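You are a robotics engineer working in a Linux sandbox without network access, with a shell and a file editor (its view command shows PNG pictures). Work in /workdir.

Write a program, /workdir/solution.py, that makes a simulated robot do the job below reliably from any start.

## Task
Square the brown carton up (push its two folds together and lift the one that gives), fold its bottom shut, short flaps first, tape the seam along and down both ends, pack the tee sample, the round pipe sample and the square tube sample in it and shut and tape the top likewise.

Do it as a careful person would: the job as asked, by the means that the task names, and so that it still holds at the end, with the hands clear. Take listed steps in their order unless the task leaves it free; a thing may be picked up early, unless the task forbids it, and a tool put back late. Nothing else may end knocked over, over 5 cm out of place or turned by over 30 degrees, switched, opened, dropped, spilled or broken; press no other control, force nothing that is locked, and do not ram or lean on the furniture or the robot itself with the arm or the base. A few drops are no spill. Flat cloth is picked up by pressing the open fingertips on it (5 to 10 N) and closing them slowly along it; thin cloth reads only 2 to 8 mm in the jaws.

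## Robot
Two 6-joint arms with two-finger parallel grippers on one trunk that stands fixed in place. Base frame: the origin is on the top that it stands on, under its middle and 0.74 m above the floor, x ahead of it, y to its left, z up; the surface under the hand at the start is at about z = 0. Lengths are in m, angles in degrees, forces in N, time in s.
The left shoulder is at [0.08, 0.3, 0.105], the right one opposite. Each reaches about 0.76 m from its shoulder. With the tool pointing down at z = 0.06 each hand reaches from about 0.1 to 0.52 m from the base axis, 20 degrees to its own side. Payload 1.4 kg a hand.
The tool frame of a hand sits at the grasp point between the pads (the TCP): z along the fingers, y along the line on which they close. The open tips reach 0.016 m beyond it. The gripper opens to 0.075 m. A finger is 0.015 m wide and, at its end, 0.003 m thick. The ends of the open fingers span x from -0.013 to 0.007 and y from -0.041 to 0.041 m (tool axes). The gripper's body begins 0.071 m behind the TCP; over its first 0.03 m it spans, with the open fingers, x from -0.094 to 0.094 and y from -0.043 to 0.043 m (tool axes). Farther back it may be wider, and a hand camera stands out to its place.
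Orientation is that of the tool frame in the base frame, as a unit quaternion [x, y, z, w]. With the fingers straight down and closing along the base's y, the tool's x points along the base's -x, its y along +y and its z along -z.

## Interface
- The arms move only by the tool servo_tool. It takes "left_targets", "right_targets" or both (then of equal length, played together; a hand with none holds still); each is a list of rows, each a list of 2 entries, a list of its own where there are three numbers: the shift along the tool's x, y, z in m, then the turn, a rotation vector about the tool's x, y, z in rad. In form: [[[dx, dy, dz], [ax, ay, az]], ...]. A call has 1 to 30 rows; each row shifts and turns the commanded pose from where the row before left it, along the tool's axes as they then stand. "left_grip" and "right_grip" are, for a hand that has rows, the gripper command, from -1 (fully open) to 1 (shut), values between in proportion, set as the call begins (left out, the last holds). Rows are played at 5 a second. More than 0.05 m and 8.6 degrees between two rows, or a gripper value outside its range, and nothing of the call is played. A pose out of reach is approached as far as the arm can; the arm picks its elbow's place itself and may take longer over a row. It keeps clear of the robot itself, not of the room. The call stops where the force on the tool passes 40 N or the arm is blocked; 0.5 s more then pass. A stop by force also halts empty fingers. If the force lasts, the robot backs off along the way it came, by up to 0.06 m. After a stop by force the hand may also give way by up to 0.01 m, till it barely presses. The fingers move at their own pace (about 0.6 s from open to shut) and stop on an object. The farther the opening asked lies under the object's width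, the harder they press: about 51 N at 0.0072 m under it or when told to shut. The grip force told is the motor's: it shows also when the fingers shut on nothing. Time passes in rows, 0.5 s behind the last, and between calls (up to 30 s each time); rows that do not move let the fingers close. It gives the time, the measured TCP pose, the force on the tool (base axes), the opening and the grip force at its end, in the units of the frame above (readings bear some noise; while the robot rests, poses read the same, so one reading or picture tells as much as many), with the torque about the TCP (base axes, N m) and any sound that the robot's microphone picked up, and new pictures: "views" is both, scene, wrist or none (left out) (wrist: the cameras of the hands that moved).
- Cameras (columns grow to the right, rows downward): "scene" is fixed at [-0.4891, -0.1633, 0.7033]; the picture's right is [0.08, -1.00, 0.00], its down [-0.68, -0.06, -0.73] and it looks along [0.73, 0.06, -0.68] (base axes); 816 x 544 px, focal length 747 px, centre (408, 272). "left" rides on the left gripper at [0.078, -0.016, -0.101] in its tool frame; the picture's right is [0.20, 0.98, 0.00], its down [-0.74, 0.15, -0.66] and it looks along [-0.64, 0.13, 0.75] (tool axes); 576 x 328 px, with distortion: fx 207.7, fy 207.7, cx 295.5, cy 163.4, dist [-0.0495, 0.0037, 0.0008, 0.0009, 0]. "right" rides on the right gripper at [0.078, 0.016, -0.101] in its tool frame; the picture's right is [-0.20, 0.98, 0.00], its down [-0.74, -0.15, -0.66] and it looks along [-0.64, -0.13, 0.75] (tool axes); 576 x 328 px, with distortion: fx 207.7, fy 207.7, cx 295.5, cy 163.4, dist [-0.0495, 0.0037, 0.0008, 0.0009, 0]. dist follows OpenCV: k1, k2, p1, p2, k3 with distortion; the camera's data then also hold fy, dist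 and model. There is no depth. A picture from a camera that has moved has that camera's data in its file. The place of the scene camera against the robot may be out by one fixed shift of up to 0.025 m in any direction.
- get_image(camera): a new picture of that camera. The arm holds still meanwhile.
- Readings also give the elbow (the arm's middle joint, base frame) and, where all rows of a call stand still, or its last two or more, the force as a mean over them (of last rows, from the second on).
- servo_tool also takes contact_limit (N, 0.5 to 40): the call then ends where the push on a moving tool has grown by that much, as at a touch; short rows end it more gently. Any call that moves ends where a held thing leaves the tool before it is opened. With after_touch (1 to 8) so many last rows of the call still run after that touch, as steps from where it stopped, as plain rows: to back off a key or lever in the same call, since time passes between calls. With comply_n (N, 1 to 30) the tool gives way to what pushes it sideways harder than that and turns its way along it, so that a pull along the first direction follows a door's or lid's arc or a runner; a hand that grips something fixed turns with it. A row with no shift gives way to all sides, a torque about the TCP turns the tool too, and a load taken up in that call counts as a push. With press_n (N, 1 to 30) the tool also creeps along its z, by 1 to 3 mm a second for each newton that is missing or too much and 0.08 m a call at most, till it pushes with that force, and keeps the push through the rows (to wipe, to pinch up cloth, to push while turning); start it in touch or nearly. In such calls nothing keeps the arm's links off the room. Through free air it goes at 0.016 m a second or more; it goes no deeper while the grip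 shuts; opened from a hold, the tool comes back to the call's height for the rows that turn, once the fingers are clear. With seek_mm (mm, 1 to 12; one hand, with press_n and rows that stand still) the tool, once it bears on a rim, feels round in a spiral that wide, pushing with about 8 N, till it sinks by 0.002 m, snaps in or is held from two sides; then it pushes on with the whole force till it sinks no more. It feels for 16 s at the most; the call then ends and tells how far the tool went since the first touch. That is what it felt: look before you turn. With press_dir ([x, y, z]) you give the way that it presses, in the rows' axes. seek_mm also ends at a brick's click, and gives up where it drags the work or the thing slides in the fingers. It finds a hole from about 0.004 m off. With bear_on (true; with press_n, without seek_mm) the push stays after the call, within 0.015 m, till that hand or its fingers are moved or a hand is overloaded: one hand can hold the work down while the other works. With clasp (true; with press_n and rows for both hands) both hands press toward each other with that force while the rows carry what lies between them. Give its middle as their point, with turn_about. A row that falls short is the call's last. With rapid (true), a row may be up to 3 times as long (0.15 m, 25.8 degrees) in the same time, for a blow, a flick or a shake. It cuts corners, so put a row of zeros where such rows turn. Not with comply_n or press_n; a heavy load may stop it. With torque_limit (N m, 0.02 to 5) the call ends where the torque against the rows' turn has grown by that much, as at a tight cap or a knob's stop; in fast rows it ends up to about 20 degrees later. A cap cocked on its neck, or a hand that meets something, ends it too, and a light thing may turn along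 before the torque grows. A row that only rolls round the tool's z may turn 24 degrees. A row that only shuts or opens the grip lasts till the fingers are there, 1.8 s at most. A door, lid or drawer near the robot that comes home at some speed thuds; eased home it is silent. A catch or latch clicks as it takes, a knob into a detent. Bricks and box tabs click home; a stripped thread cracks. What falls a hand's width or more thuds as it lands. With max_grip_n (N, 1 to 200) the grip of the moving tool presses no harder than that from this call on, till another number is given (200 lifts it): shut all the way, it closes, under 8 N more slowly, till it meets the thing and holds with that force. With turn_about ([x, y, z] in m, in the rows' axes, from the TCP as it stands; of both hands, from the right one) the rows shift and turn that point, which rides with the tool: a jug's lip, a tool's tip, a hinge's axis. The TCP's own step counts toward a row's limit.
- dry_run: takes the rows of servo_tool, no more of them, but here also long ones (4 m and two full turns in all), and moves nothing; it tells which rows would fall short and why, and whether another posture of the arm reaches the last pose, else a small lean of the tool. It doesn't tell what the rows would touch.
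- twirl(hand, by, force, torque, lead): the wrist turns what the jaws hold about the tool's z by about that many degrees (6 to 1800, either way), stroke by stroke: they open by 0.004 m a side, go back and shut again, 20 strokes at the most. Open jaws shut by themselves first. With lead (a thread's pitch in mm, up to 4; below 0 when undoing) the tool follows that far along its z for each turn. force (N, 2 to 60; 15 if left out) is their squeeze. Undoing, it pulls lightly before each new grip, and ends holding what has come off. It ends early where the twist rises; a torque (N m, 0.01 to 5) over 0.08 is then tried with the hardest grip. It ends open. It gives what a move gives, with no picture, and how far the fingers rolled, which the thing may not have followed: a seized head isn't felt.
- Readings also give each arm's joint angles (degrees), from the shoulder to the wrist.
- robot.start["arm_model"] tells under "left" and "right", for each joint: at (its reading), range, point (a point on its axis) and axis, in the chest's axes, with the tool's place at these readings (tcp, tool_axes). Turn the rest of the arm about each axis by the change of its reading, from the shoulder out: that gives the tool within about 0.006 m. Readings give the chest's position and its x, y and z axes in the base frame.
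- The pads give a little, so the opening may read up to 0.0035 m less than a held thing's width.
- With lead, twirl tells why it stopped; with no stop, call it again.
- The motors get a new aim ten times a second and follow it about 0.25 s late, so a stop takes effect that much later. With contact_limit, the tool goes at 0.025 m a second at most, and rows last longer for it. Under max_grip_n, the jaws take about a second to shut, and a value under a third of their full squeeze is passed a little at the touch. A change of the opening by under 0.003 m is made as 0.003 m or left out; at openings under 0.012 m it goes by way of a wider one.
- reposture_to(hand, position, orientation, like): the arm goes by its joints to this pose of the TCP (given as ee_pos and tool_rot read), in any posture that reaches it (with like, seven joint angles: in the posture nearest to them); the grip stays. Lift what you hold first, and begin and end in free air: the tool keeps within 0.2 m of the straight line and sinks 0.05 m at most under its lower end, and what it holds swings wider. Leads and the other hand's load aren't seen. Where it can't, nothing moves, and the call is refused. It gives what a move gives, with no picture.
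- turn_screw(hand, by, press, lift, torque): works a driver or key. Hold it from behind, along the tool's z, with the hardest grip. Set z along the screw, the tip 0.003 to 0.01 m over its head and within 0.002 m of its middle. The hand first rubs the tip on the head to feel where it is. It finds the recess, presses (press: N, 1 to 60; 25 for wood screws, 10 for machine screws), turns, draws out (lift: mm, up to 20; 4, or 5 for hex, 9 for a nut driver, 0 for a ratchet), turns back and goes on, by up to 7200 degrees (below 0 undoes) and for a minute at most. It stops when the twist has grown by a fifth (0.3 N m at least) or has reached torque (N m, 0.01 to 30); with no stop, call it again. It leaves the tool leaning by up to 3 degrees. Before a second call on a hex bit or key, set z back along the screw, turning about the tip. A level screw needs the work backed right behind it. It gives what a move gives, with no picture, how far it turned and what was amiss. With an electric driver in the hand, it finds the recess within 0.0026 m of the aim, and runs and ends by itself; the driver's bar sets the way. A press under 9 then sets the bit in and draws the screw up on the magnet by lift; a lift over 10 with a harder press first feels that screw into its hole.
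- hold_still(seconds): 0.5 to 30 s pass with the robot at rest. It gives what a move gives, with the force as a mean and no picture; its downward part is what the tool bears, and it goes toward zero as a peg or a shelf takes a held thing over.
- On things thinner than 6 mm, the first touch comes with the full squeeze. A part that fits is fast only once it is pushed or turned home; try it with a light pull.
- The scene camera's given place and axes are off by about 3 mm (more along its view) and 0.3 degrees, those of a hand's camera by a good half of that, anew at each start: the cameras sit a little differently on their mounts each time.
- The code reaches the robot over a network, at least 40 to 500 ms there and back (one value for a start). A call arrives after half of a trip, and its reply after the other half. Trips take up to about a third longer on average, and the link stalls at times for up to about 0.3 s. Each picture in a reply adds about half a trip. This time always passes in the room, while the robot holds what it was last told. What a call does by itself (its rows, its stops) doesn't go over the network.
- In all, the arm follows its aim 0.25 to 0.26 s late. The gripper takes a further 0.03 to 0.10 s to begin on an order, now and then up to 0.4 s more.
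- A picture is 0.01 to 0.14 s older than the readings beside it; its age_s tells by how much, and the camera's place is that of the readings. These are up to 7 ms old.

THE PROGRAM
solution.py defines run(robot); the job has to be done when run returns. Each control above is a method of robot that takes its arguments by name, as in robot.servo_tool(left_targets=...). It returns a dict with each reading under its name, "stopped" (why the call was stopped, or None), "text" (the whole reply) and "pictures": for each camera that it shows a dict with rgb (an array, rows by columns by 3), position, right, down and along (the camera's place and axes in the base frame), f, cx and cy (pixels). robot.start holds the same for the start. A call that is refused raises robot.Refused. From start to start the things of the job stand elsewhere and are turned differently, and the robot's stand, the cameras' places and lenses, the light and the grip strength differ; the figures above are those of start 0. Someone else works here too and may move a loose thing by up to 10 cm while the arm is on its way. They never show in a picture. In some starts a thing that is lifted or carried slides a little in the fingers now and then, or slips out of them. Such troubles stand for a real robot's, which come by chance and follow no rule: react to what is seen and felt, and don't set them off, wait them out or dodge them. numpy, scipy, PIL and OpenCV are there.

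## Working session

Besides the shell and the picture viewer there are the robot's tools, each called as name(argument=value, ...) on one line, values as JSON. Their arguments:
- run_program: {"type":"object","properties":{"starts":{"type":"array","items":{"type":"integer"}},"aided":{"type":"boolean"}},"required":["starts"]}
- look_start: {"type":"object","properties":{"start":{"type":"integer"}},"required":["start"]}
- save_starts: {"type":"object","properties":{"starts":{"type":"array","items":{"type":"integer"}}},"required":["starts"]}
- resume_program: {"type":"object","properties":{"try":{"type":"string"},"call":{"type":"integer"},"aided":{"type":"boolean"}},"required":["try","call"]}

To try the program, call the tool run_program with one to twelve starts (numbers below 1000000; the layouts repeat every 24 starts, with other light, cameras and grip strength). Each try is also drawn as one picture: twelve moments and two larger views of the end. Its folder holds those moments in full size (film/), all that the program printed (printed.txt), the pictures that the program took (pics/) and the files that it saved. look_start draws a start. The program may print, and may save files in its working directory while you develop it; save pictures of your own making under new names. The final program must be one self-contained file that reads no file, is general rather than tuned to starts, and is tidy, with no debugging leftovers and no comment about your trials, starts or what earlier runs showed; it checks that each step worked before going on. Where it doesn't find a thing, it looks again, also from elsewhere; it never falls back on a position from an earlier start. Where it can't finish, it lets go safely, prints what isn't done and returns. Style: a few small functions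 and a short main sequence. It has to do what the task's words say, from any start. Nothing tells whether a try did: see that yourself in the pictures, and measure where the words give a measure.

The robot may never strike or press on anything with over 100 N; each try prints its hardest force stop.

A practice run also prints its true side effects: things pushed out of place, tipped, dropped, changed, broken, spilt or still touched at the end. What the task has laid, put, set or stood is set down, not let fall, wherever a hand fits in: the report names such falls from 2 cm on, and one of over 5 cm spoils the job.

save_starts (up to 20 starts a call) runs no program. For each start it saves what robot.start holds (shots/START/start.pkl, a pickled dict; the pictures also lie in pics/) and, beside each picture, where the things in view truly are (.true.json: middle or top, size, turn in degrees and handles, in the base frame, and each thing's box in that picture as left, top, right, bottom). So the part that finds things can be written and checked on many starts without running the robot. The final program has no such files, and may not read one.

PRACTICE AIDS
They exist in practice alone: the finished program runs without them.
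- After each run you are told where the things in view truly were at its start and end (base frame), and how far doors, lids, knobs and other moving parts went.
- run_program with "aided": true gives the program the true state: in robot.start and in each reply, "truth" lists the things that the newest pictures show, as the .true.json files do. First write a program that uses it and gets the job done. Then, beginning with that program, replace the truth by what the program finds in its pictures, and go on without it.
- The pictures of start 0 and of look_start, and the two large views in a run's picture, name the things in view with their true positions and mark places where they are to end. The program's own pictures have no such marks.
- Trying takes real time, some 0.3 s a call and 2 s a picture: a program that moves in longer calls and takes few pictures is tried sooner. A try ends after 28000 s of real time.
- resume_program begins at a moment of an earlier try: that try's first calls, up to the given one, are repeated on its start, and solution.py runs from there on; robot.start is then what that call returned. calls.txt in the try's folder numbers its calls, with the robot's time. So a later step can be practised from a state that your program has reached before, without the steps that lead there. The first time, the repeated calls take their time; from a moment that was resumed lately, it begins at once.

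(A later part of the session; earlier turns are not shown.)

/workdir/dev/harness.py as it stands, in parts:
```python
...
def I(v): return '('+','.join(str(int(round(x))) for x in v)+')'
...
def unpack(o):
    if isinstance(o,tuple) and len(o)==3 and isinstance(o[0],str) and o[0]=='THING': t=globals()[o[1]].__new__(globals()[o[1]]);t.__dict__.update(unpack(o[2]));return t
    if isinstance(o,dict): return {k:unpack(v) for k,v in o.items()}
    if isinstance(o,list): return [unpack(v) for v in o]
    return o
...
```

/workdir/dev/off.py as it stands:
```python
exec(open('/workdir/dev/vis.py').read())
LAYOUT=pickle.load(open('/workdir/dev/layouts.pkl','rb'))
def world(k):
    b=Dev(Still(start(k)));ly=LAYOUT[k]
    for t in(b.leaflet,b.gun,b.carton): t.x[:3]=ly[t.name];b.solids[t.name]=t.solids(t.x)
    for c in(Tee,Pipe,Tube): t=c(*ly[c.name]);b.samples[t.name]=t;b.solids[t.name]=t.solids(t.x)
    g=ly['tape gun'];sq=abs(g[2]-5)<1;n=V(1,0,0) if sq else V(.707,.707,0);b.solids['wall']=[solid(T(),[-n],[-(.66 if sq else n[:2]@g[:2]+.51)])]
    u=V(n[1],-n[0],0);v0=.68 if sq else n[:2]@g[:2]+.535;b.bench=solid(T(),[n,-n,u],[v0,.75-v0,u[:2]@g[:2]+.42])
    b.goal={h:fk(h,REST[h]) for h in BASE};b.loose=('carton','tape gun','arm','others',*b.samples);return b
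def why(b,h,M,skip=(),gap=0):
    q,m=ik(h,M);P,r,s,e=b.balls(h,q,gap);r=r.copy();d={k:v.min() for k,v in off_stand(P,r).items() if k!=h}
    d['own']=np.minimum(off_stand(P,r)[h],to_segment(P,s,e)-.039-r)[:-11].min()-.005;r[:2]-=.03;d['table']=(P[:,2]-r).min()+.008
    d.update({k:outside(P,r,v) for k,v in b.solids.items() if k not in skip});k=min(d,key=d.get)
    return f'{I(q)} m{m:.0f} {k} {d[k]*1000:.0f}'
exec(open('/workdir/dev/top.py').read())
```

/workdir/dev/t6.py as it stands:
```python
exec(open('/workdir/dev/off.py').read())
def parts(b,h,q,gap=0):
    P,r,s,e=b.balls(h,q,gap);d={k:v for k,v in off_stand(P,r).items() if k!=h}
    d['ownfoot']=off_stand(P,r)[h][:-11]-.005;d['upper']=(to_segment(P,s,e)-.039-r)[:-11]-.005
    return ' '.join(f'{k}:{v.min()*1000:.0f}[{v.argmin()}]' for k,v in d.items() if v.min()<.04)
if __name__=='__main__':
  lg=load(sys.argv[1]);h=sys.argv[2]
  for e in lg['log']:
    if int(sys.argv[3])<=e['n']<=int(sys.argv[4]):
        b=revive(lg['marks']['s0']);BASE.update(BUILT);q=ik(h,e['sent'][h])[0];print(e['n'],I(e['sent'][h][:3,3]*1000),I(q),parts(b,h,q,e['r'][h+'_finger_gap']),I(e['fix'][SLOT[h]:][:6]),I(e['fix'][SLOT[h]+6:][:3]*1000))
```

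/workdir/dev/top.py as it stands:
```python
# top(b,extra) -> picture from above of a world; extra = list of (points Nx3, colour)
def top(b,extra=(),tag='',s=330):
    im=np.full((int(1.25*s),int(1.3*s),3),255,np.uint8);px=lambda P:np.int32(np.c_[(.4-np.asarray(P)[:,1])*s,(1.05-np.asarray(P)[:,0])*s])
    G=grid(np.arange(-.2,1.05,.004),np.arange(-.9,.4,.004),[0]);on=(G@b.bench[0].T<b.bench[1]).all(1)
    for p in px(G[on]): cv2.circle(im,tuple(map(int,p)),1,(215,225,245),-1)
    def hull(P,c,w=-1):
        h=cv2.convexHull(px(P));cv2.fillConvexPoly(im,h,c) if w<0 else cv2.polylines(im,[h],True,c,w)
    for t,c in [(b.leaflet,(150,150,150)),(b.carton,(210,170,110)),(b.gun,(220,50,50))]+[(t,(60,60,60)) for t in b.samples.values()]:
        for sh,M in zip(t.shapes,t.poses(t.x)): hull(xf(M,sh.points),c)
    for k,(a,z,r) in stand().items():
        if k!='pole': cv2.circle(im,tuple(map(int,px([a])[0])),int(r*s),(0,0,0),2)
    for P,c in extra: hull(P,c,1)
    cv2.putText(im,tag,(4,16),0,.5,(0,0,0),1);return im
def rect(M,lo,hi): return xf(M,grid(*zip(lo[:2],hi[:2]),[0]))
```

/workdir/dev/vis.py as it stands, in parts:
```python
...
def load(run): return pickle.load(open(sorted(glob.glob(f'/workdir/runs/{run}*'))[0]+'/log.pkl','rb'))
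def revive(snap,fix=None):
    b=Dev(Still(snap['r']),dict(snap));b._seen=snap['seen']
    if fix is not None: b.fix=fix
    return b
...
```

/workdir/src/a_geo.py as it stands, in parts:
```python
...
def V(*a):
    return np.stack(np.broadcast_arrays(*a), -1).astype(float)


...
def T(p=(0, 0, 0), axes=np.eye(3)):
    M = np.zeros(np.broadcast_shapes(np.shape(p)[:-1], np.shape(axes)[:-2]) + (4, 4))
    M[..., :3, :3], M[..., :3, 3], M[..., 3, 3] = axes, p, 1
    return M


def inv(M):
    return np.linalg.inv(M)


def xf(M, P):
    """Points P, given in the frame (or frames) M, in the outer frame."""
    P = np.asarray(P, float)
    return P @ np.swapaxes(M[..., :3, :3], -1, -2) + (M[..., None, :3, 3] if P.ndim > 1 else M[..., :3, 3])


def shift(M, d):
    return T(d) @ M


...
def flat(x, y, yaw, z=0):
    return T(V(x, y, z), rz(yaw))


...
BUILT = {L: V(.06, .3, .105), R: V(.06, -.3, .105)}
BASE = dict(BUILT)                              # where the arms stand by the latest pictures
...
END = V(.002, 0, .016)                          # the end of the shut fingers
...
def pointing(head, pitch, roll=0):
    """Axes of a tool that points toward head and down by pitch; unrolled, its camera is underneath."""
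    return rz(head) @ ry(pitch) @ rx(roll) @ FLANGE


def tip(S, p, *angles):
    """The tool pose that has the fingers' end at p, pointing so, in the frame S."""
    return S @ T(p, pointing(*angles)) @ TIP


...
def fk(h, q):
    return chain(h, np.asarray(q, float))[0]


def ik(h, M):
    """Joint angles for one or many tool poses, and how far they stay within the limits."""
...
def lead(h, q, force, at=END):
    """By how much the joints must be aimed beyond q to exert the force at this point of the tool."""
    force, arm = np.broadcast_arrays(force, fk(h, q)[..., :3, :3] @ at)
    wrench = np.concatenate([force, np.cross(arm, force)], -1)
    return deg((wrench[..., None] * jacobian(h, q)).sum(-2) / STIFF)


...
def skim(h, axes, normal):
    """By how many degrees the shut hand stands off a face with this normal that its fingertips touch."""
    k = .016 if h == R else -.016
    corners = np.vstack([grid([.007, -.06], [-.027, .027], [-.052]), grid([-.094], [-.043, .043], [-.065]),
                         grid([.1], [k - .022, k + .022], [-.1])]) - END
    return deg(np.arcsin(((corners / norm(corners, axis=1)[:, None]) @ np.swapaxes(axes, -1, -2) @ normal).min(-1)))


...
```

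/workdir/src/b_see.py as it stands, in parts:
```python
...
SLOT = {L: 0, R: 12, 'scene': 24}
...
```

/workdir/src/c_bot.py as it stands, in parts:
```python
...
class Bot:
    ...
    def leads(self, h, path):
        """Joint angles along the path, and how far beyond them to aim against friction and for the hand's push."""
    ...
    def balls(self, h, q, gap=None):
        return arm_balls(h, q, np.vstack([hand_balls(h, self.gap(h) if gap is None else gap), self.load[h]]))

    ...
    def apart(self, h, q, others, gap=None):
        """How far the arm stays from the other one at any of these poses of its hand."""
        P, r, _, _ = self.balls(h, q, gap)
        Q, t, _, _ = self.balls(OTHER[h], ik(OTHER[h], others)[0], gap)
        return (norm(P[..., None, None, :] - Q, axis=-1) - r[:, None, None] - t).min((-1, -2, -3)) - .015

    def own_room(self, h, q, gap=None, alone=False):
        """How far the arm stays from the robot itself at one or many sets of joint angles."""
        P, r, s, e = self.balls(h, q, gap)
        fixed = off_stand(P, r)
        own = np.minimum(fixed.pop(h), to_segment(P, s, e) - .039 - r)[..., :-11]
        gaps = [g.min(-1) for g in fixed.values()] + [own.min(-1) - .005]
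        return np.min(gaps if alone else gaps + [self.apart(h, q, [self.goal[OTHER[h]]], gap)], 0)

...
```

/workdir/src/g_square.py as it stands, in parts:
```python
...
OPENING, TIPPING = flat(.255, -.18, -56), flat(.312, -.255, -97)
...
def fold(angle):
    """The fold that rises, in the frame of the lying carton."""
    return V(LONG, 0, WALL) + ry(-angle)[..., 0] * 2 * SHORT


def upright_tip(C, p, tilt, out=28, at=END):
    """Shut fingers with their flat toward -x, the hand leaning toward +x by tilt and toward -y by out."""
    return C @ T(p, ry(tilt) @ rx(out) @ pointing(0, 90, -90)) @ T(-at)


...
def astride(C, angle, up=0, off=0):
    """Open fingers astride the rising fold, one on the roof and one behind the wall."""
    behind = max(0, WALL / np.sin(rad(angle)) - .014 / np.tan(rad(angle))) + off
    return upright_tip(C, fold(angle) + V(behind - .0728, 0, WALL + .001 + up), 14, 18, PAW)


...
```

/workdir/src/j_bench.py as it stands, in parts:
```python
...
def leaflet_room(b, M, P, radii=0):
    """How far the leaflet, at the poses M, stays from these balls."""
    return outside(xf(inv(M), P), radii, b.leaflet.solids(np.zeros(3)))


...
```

```bash
cd /workdir && cat > dev/pf.py <<'E'
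exec(open('/workdir/dev/off.py').read())
for d in sorted(x for p in sys.argv[1].split(',') for x in glob.glob('/workdir/runs/'+p+'*')):
    lg=pickle.load(open(d+'/log.pkl','rb'));log=lg['log'];i=0
    while i<len(log):
        e=log[i]
        if e['push'][L] and abs(e['push'][L][0][0][2]+14)<1e-6 and not e['push'][R]:
            v=[v for v in lg['views'] if v[0]<=e['n']][-1];c=unpack(v[3]['carton']);C=c.pose;j=i
            while j<len(log) and not log[j]['push'][R] and j<i+40: j+=1
            def tipc(e,h):
                BASE.update({k:BUILT[k]+e['fix'][SLOT[k]+6:][:3] for k in BASE});r=e['r'];M=T(r[h+'_ee_pos'],Rotation.from_quat(r[h+'_tool_rot']).as_matrix())
                return xf(inv(C)@fk(h,ik(h,shift(M,BASE[h]-BUILT[h]))[0]+e['fix'][SLOT[h]:][:6]),END)*1000
            if j<len(log) and log[j]['push'][R]:
                seq=[];last=None
                for e in log[j-1:j+30]:
                    if e['r']['time']!=last and len(seq)<12 and (e['push'][R] or not seq): seq.append(e);last=e['r']['time']
                zt=min(tipc(e,R)[2] for e in log[i:j])
                print(d[-8:],seq[0]['n'],f'table {zt:.0f} goal {xf(inv(C)@seq[0]["goal"][R],END)[2]*1000:.0f} R',*['%d,%d'%tuple(np.round(tipc(e,R)[::2])) for e in seq]);print('      L',*['%d,%d'%tuple(np.round(tipc(e,L)[::2])) for e in seq])
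            i=j+25
        i+=1
E
python3 dev/pf.py 086
```

```text
_start11 155 table -1 goal 8 R 261,9 259,10 257,10 255,11 254,10 253,10 256,14 256,14 254,25 252,39 248,57 234,84
      L -116,-4 -114,-2 -113,-2 -112,-1 -111,-1 -111,-1 -110,-1 -110,-1 -110,-1 -110,-1 -110,-1 -111,-1
_start13 210 table 12 goal 21 R 250,21 224,25 196,37 175,45 164,47 153,49 156,52 156,53 157,63 157,71 156,83 150,99
      L -112,3 -109,5 -103,6 -90,7 -82,3 -80,3 -79,3 -79,3 -79,3 -79,3 -79,3 -80,3
_start13 281 table 8 goal 17 R 250,17 227,22 196,33 168,47 155,49 144,51 151,54 152,55 152,64 150,74 150,83 144,99
      L -118,-3 -115,-1 -114,0 -113,1 -99,2 -82,3 -79,3 -79,3 -78,3 -78,3 -78,3 -80,2
_start23 250 table 4 goal 13 R 259,12 257,12 254,12 252,11 250,10 249,10 254,14 256,17 253,25 251,40 245,61 233,86
      L -117,-3 -116,-2 -115,-1 -114,-1 -113,0 -113,-1 -110,-1 -108,0 -108,0 -108,0 -109,0 -110,-1
6_start3 234 table 5 goal 14 R 261,12 260,12 258,13 256,13 254,12 254,12 258,16 258,17 256,25 253,41 249,59 234,88
      L -118,-1 -117,-1 -116,-1 -114,0 -113,0 -113,-1 -111,-1 -111,-1 -111,0 -111,0 -111,0 -111,0
6_start4 191 table 4 goal 13 R 257,10 255,10 254,10 252,10 249,9 248,9 250,13 250,16 247,27 243,43 237,63 230,82
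      L -120,-4 -118,-3 -116,-2 -115,-2 -114,-2 -114,-2 -114,-2 -114,-2 -114,-2 -114,-2 -114,-2 -115,-2
6_start5 106 table 3 goal 12 R 264,11 262,11 261,11 259,10 256,10 256,9 258,14 258,19 255,30 254,43 252,58 250,78
      L -113,4 -111,6 -109,7 -108,7 -107,8 -107,8 -107,8 -107,7 -107,8 -107,8 -108,8 -108,7
6_start5 159 table 3 goal 11 R 260,8 258,8 254,9 251,8 249,8 248,6 250,11 250,15 246,28 244,40 237,60 229,81
      L -119,-1 -118,0 -118,1 -117,2 -116,2 -116,2 -116,2 -116,2 -116,2 -116,2 -116,2 -117,1
6_start6 135 table 2 goal 11 R 262,10 260,10 258,10 256,10 253,9 252,9 255,14 255,17 252,27 249,41 244,61 232,86
      L -118,0 -117,1 -116,1 -115,2 -115,2 -114,1 -114,1 -113,1 -113,2 -113,2 -113,2 -114,2
6_start9 188 table 2 goal 11 R 250,13 225,18 196,30 164,47 139,57 129,61 136,64 137,65 132,70 131,79 132,87 138,94
      L -118,-3 -116,-3 -114,-2 -113,-2 -91,-1 -83,0 -81,0 -81,0 -81,0 -81,0 -81,1 -82,0
6_start9 259 table 2 goal 10 R 254,11 227,16 198,27 165,43 144,52 133,57 139,59 140,61 138,67 137,75 136,84 141,92
      L -118,-4 -116,-3 -115,-2 -110,-2 -95,-1 -81,0 -77,0 -77,0 -77,0 -76,0 -76,1 -77,1
6_start9 332 table 2 goal 11 R 260,9 258,9 256,9 254,10 251,9 250,8 252,14 252,17 249,28 245,42 241,58 233,78
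      L -120,-4 -118,-3 -117,-2 -116,-2 -115,-2 -115,-3 -115,-3 -115,-3 -115,-3 -115,-2 -115,-2 -116,-2
```

```bash
cd /workdir && python3 dev/pf.py 04,05,06 2>/dev/null | grep -v "^      L" | cut -c1-110 | tail -50
```

```text
(no output)
```

```bash
cd /workdir && for p in 07 08; do python3 dev/pf.py $p 2>&1 | grep -v "^      L" | cut -c1-110 | tail -30; done; ls runs | wc -l
```

```text
5_start0 207 table 2 goal 11 R 255,11 253,10 251,12 249,11 246,11 245,10 246,12 246,20 243,28 240,44 234,63 22
_start10 187 table -0 goal 9 R 260,9 258,9 256,9 253,10 250,9 248,9 250,15 249,21 247,31 243,46 237,63 230,83
_start11 155 table -1 goal 8 R 261,9 259,10 257,10 255,11 254,10 253,10 256,14 256,14 254,25 252,39 248,57 234
_start13 210 table 12 goal 21 R 250,21 224,25 196,37 175,45 164,47 153,49 156,52 156,53 157,63 157,71 156,83 1
_start13 281 table 8 goal 17 R 250,17 227,22 196,33 168,47 155,49 144,51 151,54 152,55 152,64 150,74 150,83 14
_start23 250 table 4 goal 13 R 259,12 257,12 254,12 252,11 250,10 249,10 254,14 256,17 253,25 251,40 245,61 23
6_start3 234 table 5 goal 14 R 261,12 260,12 258,13 256,13 254,12 254,12 258,16 258,17 256,25 253,41 249,59 23
6_start4 191 table 4 goal 13 R 257,10 255,10 254,10 252,10 249,9 248,9 250,13 250,16 247,27 243,43 237,63 230,
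6_start5 106 table 3 goal 12 R 264,11 262,11 261,11 259,10 256,10 256,9 258,14 258,19 255,30 254,43 252,58 250
6_start5 159 table 3 goal 11 R 260,8 258,8 254,9 251,8 249,8 248,6 250,11 250,15 246,28 244,40 237,60 229,81
6_start6 135 table 2 goal 11 R 262,10 260,10 258,10 256,10 253,9 252,9 255,14 255,17 252,27 249,41 244,61 232,
6_start9 188 table 2 goal 11 R 250,13 225,18 196,30 164,47 139,57 129,61 136,64 137,65 132,70 131,79 132,87 13
6_start9 259 table 2 goal 10 R 254,11 227,16 198,27 165,43 144,52 133,57 139,59 140,61 138,67 137,75 136,84 14
6_start9 332 table 2 goal 11 R 260,9 258,9 256,9 254,10 251,9 250,8 252,14 252,17 249,28 245,42 241,58 233,78
114
```

```bash
cd /workdir && cat dev/hist.py | head -20; python3 dev/hist.py 086_start13 196 211 r; python3 dev/hist.py 086_start13 268 281 r; grep -v "^#[0-9]* (\|^#[0-9]* pin\|^#[0-9]* in \|^#pins\|^#way\|^#stop\|^#ID\|^#tint" runs/086_start13/printed.txt | sed 's/ W[0-9].*//' | cut -c1-190 | sed -n '3,70p'
```

```text
# hist.py RUN a b [lr] : state per call, tips in the true carton frame
exec(open('/workdir/dev/vis.py').read())
lg=load(sys.argv[1])['log'];a,z=int(sys.argv[2]),int(sys.argv[3]);hs=[h for h in BASE if h[0] in (sys.argv[4] if len(sys.argv)>4 else 'lr')];last=None
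for e in lg:
    if a<=e['n']<=z:
        b=Dev(Still(e['r']));b.fix=e['fix'];BASE.update({h:BUILT[h]+b.fix[SLOT[h]+6:][:3] for h in BASE});b._seen=e['seen'];M=cpose(b) if b._seen else None
        if M is not None and M[2,1]<-.7: M=M@T(axes=rx(90))
        elif M is not None and M[2,1]>.7: M=M@T(axes=rx(-90))
        o=''.join(f" |{h[0]} {'t'+I(xf(inv(M)@b.pose(h),END)*1000) if M is not None else I(b.pose(h)[:3,3]*1000)} e{I((np.eye(3) if M is None else M[:3,:3].T)@(b.pose(h)-e['goal'][h])[:3,3]*1000)} F{I((np.eye(3) if M is None else M[:3,:3].T)@b.force(h))} g{b.gap(h)*1000:.0f}" for h in hs)
        s=carton_state(b).replace('T1/-0/?/0','')
        k=(e['r']['time'])
        if k!=last: print(e['n'],o,s)
        last=k
196  |r t(208,-3,20) e(2,-3,-3) F(-7,-3,0) g0 W2.0 C(298,-244,6)(-55,0,0)
197  |r t(208,-3,20) e(2,-3,-3) F(-7,-2,-2) g0 W2.0 C(298,-244,6)(-55,0,0)
198  |r t(206,-3,20) e(3,-3,-3) F(-6,-3,-1) g0 W2.0 C(299,-245,6)(-55,0,0)
199  |r t(202,-3,20) e(3,-3,-3) F(-8,-3,-1) g0 W2.0 C(301,-249,6)(-55,0,0)
201  |r t(202,-2,20) e(3,-3,-3) F(-7,-3,0) g0 W2.0 C(301,-249,6)(-55,0,0)
202  |r t(193,-4,7) e(-5,-4,5) F(1,-1,6) g0 W2.0 C(301,-249,6)(-55,0,0)
203  |r t(193,-4,6) e(-5,-4,8) F(6,1,11) g0 W2.0 C(301,-249,6)(-55,0,0)
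204  |r t(192,-3,6) e(-5,-3,12) F(8,0,12) g0 W2.0 C(301,-249,6)(-55,0,0)
205  |r t(198,2,18) e(0,2,-3) F(1,0,-4) g0 W2.0 C(301,-249,6)(-55,0,0)
206  |r t(183,2,15) e(-4,2,-1) F(9,3,-1) g0 W2.0 C(301,-249,6)(-54,0,0)
207  |r t(189,2,13) e(2,2,-2) F(-1,-1,-3) g0 W2.0 C(301,-249,6)(-54,0,0)
208  |r t(189,-1,16) e(2,0,1) F(-1,-1,-5) g0 W2.0 C(301,-249,6)(-54,0,0)
209  |r t(189,-1,16) e(2,0,1) F(10,4,0) g0 W2.0 C(301,-249,6)(-54,0,0)
210  |r t(169,-2,15) e(2,-1,0) F(10,2,0) g0 W2.0 C(301,-249,6)(-54,0,0)
211  |r t(142,-3,19) e(-23,-2,3) F(9,3,0) g0 W2.0 C(301,-249,6)(-54,0,0)
268  |r t(205,-2,22) e(2,-3,-2) F(-7,-2,-1) g0 W2.0 C(294,-243,6)(-57,0,0)
269  |r t(203,-2,22) e(2,-2,-2) F(-7,-3,0) g0 W2.0 C(295,-245,6)(-56,0,0)
270  |r t(201,-2,22) e(2,-2,-2) F(-7,-3,0) g0 W2.0 C(297,-248,6)(-56,0,0)
272  |r t(200,-2,22) e(2,-2,-2) F(-6,-2,-1) g0 W2.0 C(297,-248,6)(-56,0,0)
273  |r t(194,-3,6) e(-3,-4,4) F(1,-1,6) g0 W2.0 C(297,-248,6)(-56,0,0)
274  |r t(192,-3,4) e(-5,-4,6) F(-1,-2,5) g0 W2.0 C(297,-248,6)(-56,0,0)
275  |r t(191,-3,3) e(-6,-4,9) F(0,-2,7) g0 W2.0 C(297,-248,6)(-56,0,0)
276  |r t(190,-2,2) e(-7,-4,12) F(4,0,10) g0 W2.0 C(297,-248,6)(-56,0,0)
277  |r t(198,1,15) e(1,0,-2) F(1,0,-4) g0 W2.0 C(297,-248,6)(-56,0,0)
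278  |r t(184,2,9) e(-3,1,-3) F(10,3,-1) g0 W2.0 C(297,-248,6)(-56,0,0)
279  |r t(188,4,10) e(0,2,-1) F(10,3,-1) g0 W2.0 C(297,-248,6)(-56,0,0)
280  |r t(187,1,11) e(-1,0,-1) F(0,0,-5) g0 W2.0 C(297,-248,6)(-56,0,0)
281  |r t(168,0,11) e(0,-1,-1) F(10,4,-1) g0 W2.0 C(297,-248,6)(-56,0,0)
#9 find leaflet 6v 0.50 (389,37,-32)  err (-3,1)(0)
#19 find carton 5v 0.94 (148,-146,-34,2,0,0,0,0)  err (2,2)(0,0)
#19 find tape gun 11v 0.84 (400,-479,51)  err (-1,1)(1)
#19 find leaflet 8v 0.65 (392,38,-32)  err (0,2)(0)
== s0 @29 t85
== leaflet @29 t85
#34 find tape gun 3v 0.77 (399,-482,49)  err (-2,-2)(-1)
#grasp tape gun (0,0,80,0) 0.012
#42 grip |r p(371,-542,22) e(-1,-1,-1) a(0,0,0) F(0,1,4) g22
#hold 0.6 (1,-1,0,0,1,3)
#rake square tube sample (0,18,10,170) 0.027
#48 hover |r p(783,-434,300) e(-1,4,3) a(0,0,0) F(-22,4,-4) g22
#58 hook 0.007 |r p(782,-435,223) e(-2,4,14) a(0,-2,0) F(2,-1,0) g22
   >>#59 ['stopped in row 2 (right hand): the arm was blocked; the commanded pose is now the measured one']
TROUBLE #60 a move was stopped: stopped in row 2 (right hand): the arm was blocked; the commanded pose is now the measured one ['make_room:2077', 'draw_near:2002', 'rake:1985', 'move:629', '
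#spot tape gun (404,-481,51) 0.012
#75 set |r p(381,-544,23) e(0,-1,2) a(0,0,0) F(2,1,-3) g22
#81 find carton 3v 0.66 (147,-146,-34,0,0,0,0,0)  err (1,2)(0,-2)
== leaflet @81 t196
#86 find tape gun 3v 0.81 (411,-483,49)  err (0,1)(0)
#grasp tape gun (0,0,80,0) 0.012
#95 grip |r p(382,-542,21) e(-1,-1,-2) a(0,0,0) F(0,1,3) g22
#hold 0.59 (-2,0,-2,1,1,3)
#rake square tube sample (0,18,10,170) 0.021
#101 hover |r p(786,-437,299) e(-1,4,3) a(0,0,0) F(-19,2,-5) g22
#111 hook 0.004 |r p(785,-436,220) e(-2,5,11) a(0,-2,0) F(-3,1,0) g22
#113 raked |r p(652,-412,223) e(3,2,-4) a(-1,0,0) F(12,-2,-8) g22
#spot tape gun (408,-547,48) 0.008
#125 set |r p(380,-606,23) e(0,0,1) a(0,0,0) F(-9,9,-1) g22
#132 NOT FOUND square tube sample 3v
#135 NOT FOUND square tube sample 5v
#135 NOT FOUND square tube sample 5v
#138 NOT FOUND square tube sample 7v
#138 NOT FOUND square tube sample 7v
#141 find square tube sample 9v 0.74 (700,-381,14)  err (2,1)(-1)
== s1 @141 t322
#146 find carton 3v 0.89 (145,-146,-34,1,0,1,-1,0)  err (-1,1)(0,-1)
   dry every row is in reach
#164 find carton 3v 0.94 (245,-182,-51,2,0,2,-1,-1)  err (0,1)(0,0)
#169 find carton 3v 0.92 (244,-182,-50,2,0,1,-1,-1)  err (-1,1)(0,0)
#186 find carton 3v 0.93 (255,-182,-55,2,0,1,-1,-1)  err (0,1)(0,0)
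#191 find carton 3v 0.91 (253,-181,-55,2,1,2,-1,0)  err (-2,1)(0,0)
   >>#225 ['stopped in row 7 (left hand): the arm was blocked (hand on something outside); the commanded pose is now the measured one']
TROUBLE #227 a move was stopped: stopped in row 7 (left hand): the arm was blocked (hand on something outside); the commanded pose is now the measured one ['square_up:1452', 'push_folds:1404
#234 find carton 3v 0.82 (287,-200,-60,2,1,2,-1,-1)  err (-1,1)(0,0)
#239 find carton 3v 0.92 (289,-200,-60,1,1,2,-1,-1)  err (0,1)(0,-1)
#257 find carton 3v 0.92 (252,-179,-57,2,1,3,-1,-1)  err (-1,2)(0,0)
#262 find carton 3v 0.93 (252,-179,-56,2,1,2,-1,0)  err (-1,2)(0,0)
   >>#296 ['stopped in row 7 (left hand): the arm was blocked (hand on something outside); the commanded pose is now the measured one']
TROUBLE #298 a move was stopped: stopped in row 7 (left hand): the arm was blocked (hand on something outside); the commanded pose is now the measured one ['square_up:1452', 'push_folds:1404
ENOUGH
== end @298 t562

                                                                                                                                                                                              
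```

```bash
cd /workdir && cat > dev/t7.py <<'E'
exec(open('/workdir/dev/off.py').read());exec(open('/workdir/dev/t6.py').read().split("if __name__")[0].split('\n',1)[1])
b=world(4)
for C in (OPENING,flat(.245,-.179,-55),flat(.265,-.185,-56),flat(.275,-.19,-56)):
  print(I(C[:2,3]*1000))
  for ang in ((-18,52,-90),(-28,52,-90),(-28,52,-75),(-35,52,-90),(-18,52,-70),(-18,52,-50)):
    o=[]
    for F in (V(0,0,-14),V(22,0,-20)):
        M=tip(C,(-.117,0,0),*ang);q=ik(L,M)[0];qq=q+lead(L,q,C[:3,:3]@F);o.append(parts(b,L,qq))
    print('  ',ang,I(q),parts(b,L,q),'|',*o,'| skim',round(skim(L,pointing(*ang),Z)),'lf',I([leaflet_room(b,b.leaflet.pose,*b.balls(L,q,0)[:2])*1000]),sep='  ')
  print('   R',*[why(b,R,upright_tip(C,p,t),b.solids) for p,t in(((.295,0,.03),28),((.25,0,.008),28),(fold(90),-3))],why(b,R,astride(C,138),b.solids,.075),sep=' | ')
E
python3 dev/t7.py; grep -h "dry.*robot's body" runs/086_start{3,5,6,23}/printed.txt | cut -c1-140
```

```text
(255,-180)
    (-18, 52, -90)  (-61,9,135,-1,8,-80)    |  foot:9[6] pole:33[6]    | skim  16  lf  (34)
    (-28, 52, -90)  (-58,12,131,2,15,-69)    |  foot:20[6] pole:40[6]    | skim  16  lf  (30)
    (-28, 52, -75)  (-59,12,128,4,15,-55)  foot:39[6]  |  foot:19[6]    | skim  24  lf  (39)
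    (-35, 52, -90)  (-57,14,127,5,20,-62)    |  foot:30[6]    | skim  16  lf  (28)
    (-18, 52, -70)  (-62,10,131,1,7,-61)  foot:28[6] pole:34[6]  |  foot:5[6] pole:32[6]    | skim  26  lf  (44)
    (-18, 52, -50)  (-64,10,128,4,6,-42)  foot:23[6] pole:37[6]  |  foot:17[6]    | skim  19  lf  (61)
   R | (-31,42,70,81,-37,-62) m7 table 62 | (-28,34,89,68,-38,-58) m20 table 40 | (3,-19,112,61,-12,-29) m27 own 87 | (24,-16,121,59,-16,-6) m29 own 49
(245,-179)
    (-18, 52, -90)  (-64,8,137,-2,6,-83)  foot:37[6] pole:36[6]  |  foot:-3[6] pole:24[6]    | skim  16  lf  (41)
    (-28, 52, -90)  (-61,10,133,1,14,-72)  foot:39[6] pole:38[6]  |  foot:7[6] pole:29[6]    | skim  16  lf  (37)
    (-28, 52, -75)  (-62,11,130,3,13,-58)  foot:27[6] pole:31[6]  |  foot:7[6] pole:31[6]    | skim  24  lf  (46)
    (-35, 52, -90)  (-59,13,130,4,19,-65)    |  foot:17[6] pole:36[6]    | skim  16  lf  (36)
    (-18, 52, -70)  (-65,9,133,1,5,-63)  foot:17[6] pole:22[6]  |  foot:-7[6] pole:23[6]    | skim  26  lf  (52)
    (-18, 52, -50)  (-66,9,130,3,4,-45)  foot:10[6] pole:24[6]  |  foot:7[6] pole:38[6]    | skim  19  lf  (69)
   R | (-31,41,72,80,-37,-63) m8 table 62 | (-28,33,91,68,-37,-60) m20 table 40 | (4,-21,113,62,-12,-29) m26 own 82 | (25,-18,122,60,-16,-5) m28 own 44
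(265,-185)
    (-18, 52, -90)  (-60,11,133,-1,8,-79)    |  foot:19[6]    | skim  16  lf  (31)
    (-28, 52, -90)  (-57,14,129,3,16,-68)    |  foot:29[6]    | skim  16  lf  (27)
    (-28, 52, -75)  (-58,14,126,5,15,-54)    |  foot:27[6]    | skim  24  lf  (36)
    (-35, 52, -90)  (-56,16,125,6,21,-61)    |  foot:39[6]    | skim  16  lf  (25)
    (-18, 52, -70)  (-61,12,129,2,8,-60)  foot:38[6]  |  foot:13[6] pole:39[6]    | skim  26  lf  (41)
    (-18, 52, -50)  (-63,12,126,4,7,-41)  foot:33[6]  |  foot:23[6]    | skim  19  lf  (58)
   R | (-31,45,65,83,-37,-62) m5 table 62 | (-28,36,85,69,-38,-58) m19 table 40 | (2,-17,110,61,-12,-30) m27 own 94 | (22,-14,120,59,-17,-8) m29 own 53
(275,-190)
    (-18, 52, -90)  (-59,13,130,0,9,-78)    |  foot:30[6]    | skim  16  lf  (28)
    (-28, 52, -90)  (-56,16,126,4,17,-68)    |  foot:39[6]    | skim  16  lf  (24)
    (-28, 52, -75)  (-57,16,124,6,16,-53)    |  foot:36[6]    | skim  24  lf  (33)
    (-35, 52, -90)  (-55,18,122,8,21,-60)    |      | skim  16  lf  (22)
    (-18, 52, -70)  (-60,13,127,3,8,-59)    |  foot:22[6]    | skim  26  lf  (38)
    (-18, 52, -50)  (-62,14,124,5,7,-40)    |  foot:30[6]    | skim  19  lf  (55)
   R | (-31,49,59,85,-37,-62) m3 table 62 | (-28,39,81,71,-38,-58) m17 table 40 | (0,-15,109,61,-13,-31) m27 own 102 | (20,-12,118,59,-17,-10) m29 own 57
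   dry left hand would fall short: row 1, 2, 3 (row 1: the arm would meet the robot's body; short by 0.018 m and 3.0 degrees; no clear postu
   dry left hand would fall short: row 1, 2 (row 1: the arm would meet the robot's body; short by 0.004 m and 1.0 degrees; no clear posture 
   dry left hand would fall short: row 1, 2, 3 (row 1: the arm would meet the robot's body; short by 0.01 m and 2.0 degrees; no clear postur
   dry left hand would fall short: row 1, 2, 3 (row 1: the arm would meet the robot's body; short by 0.012 m and 2.0 degrees; no clear postu
```

```bash
cd /workdir && cat > dev/t8.py <<'E'
exec(open('/workdir/dev/off.py').read());exec(open('/workdir/dev/t6.py').read().split("if __name__")[0].split('\n',1)[1])
for run in('086_start2','086_start3','086_start5','086_start6','086_start23','086_start4','086_start9','086_start11'):
    lg=load(run);log=lg['log'];b=revive(lg['marks']['s0']);o=[]
    for p,e in zip(log,log[1:]+[None]):
        if e and p['push'][L] and p['push'][L][0][0][2]<=-14 and p['goal'][L][2,3]<.03 and p['r']['time']!=e['r']['time']: 
            BASE.update(BUILT);q=ik(L,e['sent'][L])[0];o.append((b.own_room(L,q,0,True),e['n'],I(e['sent'][L][:3,3]*1000),I(q),parts(b,L,q),I(p['push'][L][0][0])))
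    print(run,*sorted(o)[:1],o[:1])
lg=load('086_start2');log=lg['log'];e=log[194];b=revive(lg['marks']['s0']);b.fix=e['fix'];BASE.update({k:BUILT[k]+e['fix'][SLOT[k]+6:][:3] for k in BASE})
b.goal,b.side,b.bias,b.push=e['goal'],e['side'],e['bias'],{L:[(V(0,0,-14),END)],R:[]}
q,a=b.leads(L,[b.goal[L]]);print(I(q[0]),I(a[0]),e['bias'][L],parts(b,L,(q+a)[0]),I(fk(L,q+a)[0,:3,3]*1000),b.own_room(L,q+a),b.apart(L,q+a,[b.goal[R]]))
E
python3 dev/t8.py; grep -n -B1 -A3 "dry.*robot's body" runs/086_start2/printed.txt | tail -6 | cut -c1-260; sed -n 194,199p runs/086_start2/calls.txt | cut -c1-300
```

```text
086_start2 (np.float64(0.030558119820270076), 197, '(174,-83,4)', '(-66,10,136,-5,3,-82)', 'foot:31[6] pole:35[6]', '(0,0,-14)') [(np.float64(0.030558119820270076), 197, '(174,-83,4)', '(-66,10,136,-5,3,-82)', 'foot:31[6] pole:35[6]', '(0,0,-14)')]
086_start3 (np.float64(-0.012181422302727299), 225, '(141,-27,-41)', '(-67,10,144,0,2,-87)', 'foot:-12[6] pole:9[6]', '(0,0,-14)') [(np.float64(0.024704838180204657), 224, '(157,-84,12)', '(-67,8,141,-10,5,-89)', 'foot:27[6] pole:25[6]', '(0,0,-14)')]
086_start5 (np.float64(0.0029772938592132966), 99, '(161,-7,-56)', '(-64,14,139,9,0,-80)', 'foot:3[6] pole:32[6]', '(0,0,-14)') [(np.float64(0.03720762557130982), 98, '(183,-74,0)', '(-64,10,136,-3,4,-83)', 'foot:37[6]', '(0,0,-14)')]
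086_start6 (np.float64(-0.006424343298123587), 126, '(147,-30,-39)', '(-67,11,141,3,3,-84)', 'foot:-6[6] pole:13[6]', '(0,0,-14)') [(np.float64(0.02952062112065796), 125, '(163,-88,16)', '(-67,8,138,-8,5,-86)', 'foot:32[6] pole:30[6]', '(0,0,-14)')]
086_start23 (np.float64(-0.0005109394959401312), 241, '(152,-29,-39)', '(-66,12,138,7,2,-82)', 'foot:-1[6] pole:19[6]', '(0,0,-14)') [(np.float64(0.035099249916240256), 240, '(168,-87,18)', '(-66,8,136,-4,6,-85)', 'foot:38[6] pole:35[6]', '(0,0,-14)')]
086_start4 (np.float64(0.0019780436721187136), 182, '(159,-10,-56)', '(-64,13,139,7,2,-80)', 'foot:2[6] pole:30[6]', '(0,0,-14)') [(np.float64(0.037212467577150375), 181, '(181,-80,3)', '(-64,11,137,-6,6,-82)', 'foot:37[6]', '(0,0,-14)')]
086_start9 (np.float64(-0.0021360264413009186), 179, '(151,-11,-42)', '(-62,11,142,4,8,-74)', 'foot:-2[6] pole:18[6]', '(0,0,-14)') [(np.float64(0.028615085438587255), 178, '(172,-73,14)', '(-62,8,139,-8,13,-77)', 'foot:30[6] pole:29[6]', '(0,0,-14)')]
086_start11 (np.float64(0.016995945936763478), 146, '(171,-18,-51)', '(-61,15,138,6,6,-78)', 'foot:17[6] pole:40[6]', '(0,0,-14)') [(np.float64(0.016995945936763478), 146, '(171,-18,-51)', '(-61,15,138,6,6,-78)', 'foot:17[6] pole:40[6]', '(0,0,-14)')]
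(-65,9,137,-5,5,-84) (0,5,4,12,-3,2) [[ 0.2052 -0.0528 -0.4619  0.1715  0.1404  0.2461]
 [ 0.0055 -0.0528 -0.1426 -0.1715  0.1404 -0.0733]] foot:-6[6] pole:23[6] (149,-3,-57) [-0.0062] [0.2634]
--
64-#185 find carton 3v 0.94 (245,-179,-55,2,0,1,0,0)  err (-2,0)(0,0)
65:   dry left hand would fall short: row 1, 2, 3 (row 1: the arm would meet the robot's body; short by 0.019 m and 4.0 degrees; no clear posture reaches the last pose from here; it does with the tool turned by
66-   >>#197 ["left hand out of reach, approached as far as the arm can: row 2 (row 2: the arm would meet the robot's body; short by 0.004 m and 1.0 degrees)"]
67-TROUBLE #198 a move was stopped: None ['square_up:1452', 'push_folds:1393', 'press:646', 'move:629', 'play:2259']
68-ENOUGH
194 329.7 s servo_tool
195 329.8 s dry_run
196 329.9 s dry_run
197 331.0 s servo_tool
198 331.9 s reposture_to
```

```bash
cd /workdir && grep -v "^#[0-9]* (\|^#[0-9]* in \|^#ID\|^#tint" runs/086_start11/printed.txt | sed 's/ T1[^ ]*//; s/ a([-0-9,]*)//g' | cut -c1-175 | uniq -w 40 | sed -n '8,110p' | grep -v "pin |"
```

```text
#leaflet left (459,50,-62,109,17) 0.011
#36 find leaflet 3v 0.35 (482,-250,-97)  err (3,9)(0)
#45 edge |l p(457,-44,104) e(-3,2,6) F(1,-1,-3) g3 W2.0 C(130,-93,6)(-120,0,0)
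#50 slid |l p(317,202,96) e(-6,-2,-1) F(-1,-2,-1) g3 W2.0 C(129,-92,6)(-120,0,0)
#55 find leaflet 3v 0.33 (450,53,-61)  err (0,14)(0)
== leaflet @55 t139 W2.0 C(130,-92,8)(-120,-1,0)
#60 find round pipe sample 3v 0.85 (290,-379,2)  err (3,14)(65)
#grasp round pipe sample (0,28,99,0) 0.011
#66 grip |r p(292,-380,25) e(2,-1,-1) F(3,1,5) g47 W2.0 C(130,-92,6)(-120,0,0)
#spot round pipe sample (434,-479,64) 0.012
#79 set |r p(434,-481,25) e(0,0,2) F(2,0,-4) g47 W2.0 C(130,-93,6)(-120,0,0)
#84 find round pipe sample 3v 0.66 (432,-479,60)  err (3,15)(89)
== s1 @84 t189 W2.0 C(130,-93,6)(-120,0,0)
#91 find carton 3v 0.91 (169,-20,-120,2,0,0,0,0)  err (3,8)(0,0)
   dry every row is in reach
#109 find carton 3v 0.94 (247,-180,-62,2,0,0,-1,-1)  err (1,10)(0,0)
#114 find carton 3v 0.93 (247,-180,-62,2,0,1,-2,-2)  err (2,10)(0,0)
#131 find carton 3v 0.94 (253,-180,-59,2,0,1,-1,-1)  err (1,10)(0,0)
#136 find carton 3v 0.93 (253,-180,-59,2,0,1,-1,-1)  err (1,10)(0,0)
#178 find carton 3v 0.91 (255,-182,-60,42,0,1,-1,-1) g1 err (1,10)(0,-1)
#184 find carton 3v 0.89 (255,-181,-60,43,1,1,0,0)  err (2,10)(0,-1)
#215 find carton 3v 0.89 (255,-173,-60,94,0,1,0,0) g1 err (3,9)(0,1)
== s2 @215 t432 W92.8 C(251,-178,79)(-60,0,0)
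#pins {'left': ('(-4,25,-26)', 0.015), 'right': ('(144,38,49)', 0.016)}
#221 find carton 3v 0.88 (255,-173,-60,93,-1,-1,0,-1)  err (3,9)(0,1)
#234 find carton 3v 0.91 (305,-238,-94,77,-2,-1,1,1)  err (3,8)(0,1)
#pins {'left': ('(7,23,-38)', 0.02), 'right': ('(143,37,45)', 0.015)}
#239 find carton 3v 0.80 (304,-237,-94,76,-2,0,1,0)  err (3,10)(1,0)
#252 find carton 3v 0.92 (310,-265,-95,77,-2,0,1,1)  err (4,8)(0,0)
#260 find carton 3v 0.87 (307,-264,-95,77,-2,0,1,0)  err (2,8)(0,1)
   dry left hand would fall short: row 5 (row 5: the arm would meet the other arm; short by 0.01 m and 0.0 degrees; no clear posture reaches the last pose from here; it does w
TROUBLE #269 the arms would meet the robot ['turn_bottom_up:1573', 'stand_up:1546', 'move:629', 'play:2259', 'play:606']
#276 find carton 3v 0.93 (309,-263,-95,76,-2,0,1,1)  err (4,9)(0,0)
#282 find carton 3v 0.87 (308,-264,-95,77,-2,0,1,0)  err (3,8)(0,1)
   dry left hand would fall short: row 5 (row 5: the arm would meet the other arm; short by 0.005 m and 0.0 degrees; no clear posture reaches the last pose from here; it does 
   dry left hand would fall short: row 1 (row 1: the arm would meet the other arm; short by 0.006 m and 1.0 degrees; no clear posture reaches the last pose from here; it does 
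#310 nip |l p(198,-287,154) e(-1,0,1) F(-1,3,2) g2 W76.5 C(304,-290,76)(-95,0,0)
#314 lean |l p(202,-205,149) e(-3,5,0) F(0,-8,-2) g3 W108.4 C(306,-248,75)(-95,0,0)
#315 back |l p(200,-244,158) e(-1,6,2) F(0,8,1) g2 W88.1 C(308,-260,80)(-94,1,0)
#318 over |l p(366,-145,243) e(0,1,0) F(0,-4,3) g2 W87.0 B0/-0/0/-2 C(299,-199,129)(-50,0,-88)
#319 down |l p(365,-145,236) e(0,1,5) F(2,-5,7) g2 W85.8 C(297,-198,127)(-50,0,-90)
#324 find carton 3v 0.78 (302,-191,-50,95,-1,0,2,1) g0 err (4,7)(0,1)
== s3 @324 t596 W85.7 C(298,-199,127)(-50,0,-90)
#way right (28,63,11) 0.015
#stop left (0,12,0) 0.031
#330 find carton 3v 0.85 (304,-192,-50,93,1,0,1,1)  err (6,7)(0,-1)
#way right (28,64,9) 0.015
#stop left (0,12,0) 0.032
#352 held |r p(343,-239,162) e(3,-3,0) F(3,1,6) g0 |l p(221,-93,165) e(1,-1,2) F(0,-2,-3) g60 W88.2 B0/117/0/-0 C(301,-199,126)(-49,0,-90)
#357 find carton 3v 0.85 (306,-191,-49,93,69,0,1,1) g0 err (5,7)(0,0)
#way left (1,58,-3) 0.014
#stop right (117,24,19) 0.004
#363 find carton 3v 0.87 (306,-193,-49,91,68,0,0,1)  err (6,5)(-1,-1)
#way left (-2,58,-2) 0.014
#stop right (117,22,18) 0.003
#387 held |l p(264,-141,169) e(0,4,-1) F(0,0,-3) g0 |r p(375,-294,165) e(-1,0,-1) F(3,-3,0) g0 W87.5 B58/70/-0/-0 C(250,-139,127)(-48,0,-90)
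#392 NOT FOUND carton 3v
#395 find carton 5v 0.85 (255,-134,-48,93,70,-1,61,0) g0 err (5,5)(0,0)
#pins {'left': ('(0,19,8)', 0.02), 'right': ('(129,33,-169)', 0.013)}
#400 find carton 3v 0.79 (254,-133,-48,91,70,0,61,0)  err (4,6)(0,-1)
#413 find carton 3v 0.85 (306,-206,-46,93,70,-1,61,0)  err (3,5)(0,0)
#way right (92,71,65) 0.002
#stop left (-1,-10,0) 0.002
#419 find carton 3v 0.73 (308,-205,-46,93,70,0,61,1)  err (5,6)(0,0)
#way right (96,71,69) 0.001
#stop left (-1,-10,0) 0.005
#443 held |r p(246,-151,138) e(-2,0,-2) F(5,-1,4) g0 |l p(217,-112,158) e(0,-2,1) F(0,4,3) g60 W87.5 B157/70/-0/-0 C(302,-213,126)(-46,0,-90)
#449 find carton 3v 0.83 (306,-206,-46,93,70,-1,94,0) g0 err (4,7)(0,0)
#way right (31,67,4) 0.008
#457 find carton 3v 0.83 (306,-207,-46,92,71,0,94,0)  err (4,6)(0,-1)
#way right (31,68,4) 0.008
#477 down |l p(209,-80,131) e(-24,49,-65) F(-1,1,2) g0 W87.6 B96/71/-0/-0 C(302,-213,127)(-46,0,-90)
#502 held |r p(359,-268,133) e(-3,0,-5) F(-1,1,4) g0 |l p(203,-67,121) e(-30,62,-75) F(-1,0,1) g0 W87.5 B95/144/-0/-0 C(315,-224,126)(-45,0,-90)
#509 find carton 3v 0.86 (324,-221,-45,93,96,0,93,-1) g0 err (5,5)(0,0)
#pins {'left': ('(0,20,0)', 0.024), 'right': ('(118,32,21)', 0.0)}
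#514 find carton 3v 0.89 (323,-219,-45,92,96,1,93,0)  err (4,7)(0,0)
#527 find carton 3v 0.85 (305,-205,-46,93,96,-1,93,0)  err (4,6)(0,0)
#way left (0,40,0) 0.02
#stop right (79,37,64) 0.015
#533 find carton 3v 0.87 (306,-205,-46,93,96,-2,93,0)  err (5,6)(0,0)
#way left (0,40,0) 0.02
#stop right (80,37,65) 0.015
#560 held |l p(282,-174,192) e(2,4,3) F(1,-2,7) g40 |r p(215,-245,172) e(-1,-1,0) F(0,2,-3) g0 W87.6 B95/90/-0/90 C(301,-211,126)(-47,0,-90)
#565 find carton 3v 0.72 (306,-206,-48,92,96,48,93,0) g0 err (5,5)(0,0)
#way right (76,36,26) 0.015
#571 find carton 3v 0.87 (307,-204,-47,93,96,51,93,-1)  err (6,6)(0,0)
#way right (76,36,26) 0.015
#582 down |l p(290,-137,190) e(-8,9,-6) F(2,-6,14) g0 W87.6 B95/90/-0/90 C(305,-209,126)(-46,0,-90)
#610 held |r p(287,-233,183) e(-1,-2,-5) F(-3,-7,5) g0 |l p(311,-115,188) e(13,31,-8) F(3,3,11) g0 W87.4 B95/90/5/90 C(348,-175,125)(-29,0,-91)
#616 find carton 3v 0.89 (338,-200,-29,93,96,53,93,4) g2 err (5,5)(0,1)
#pins {'left': ('(0,20,0)', 0.024), 'right': ('(112,31,170)', -0.004)}
```

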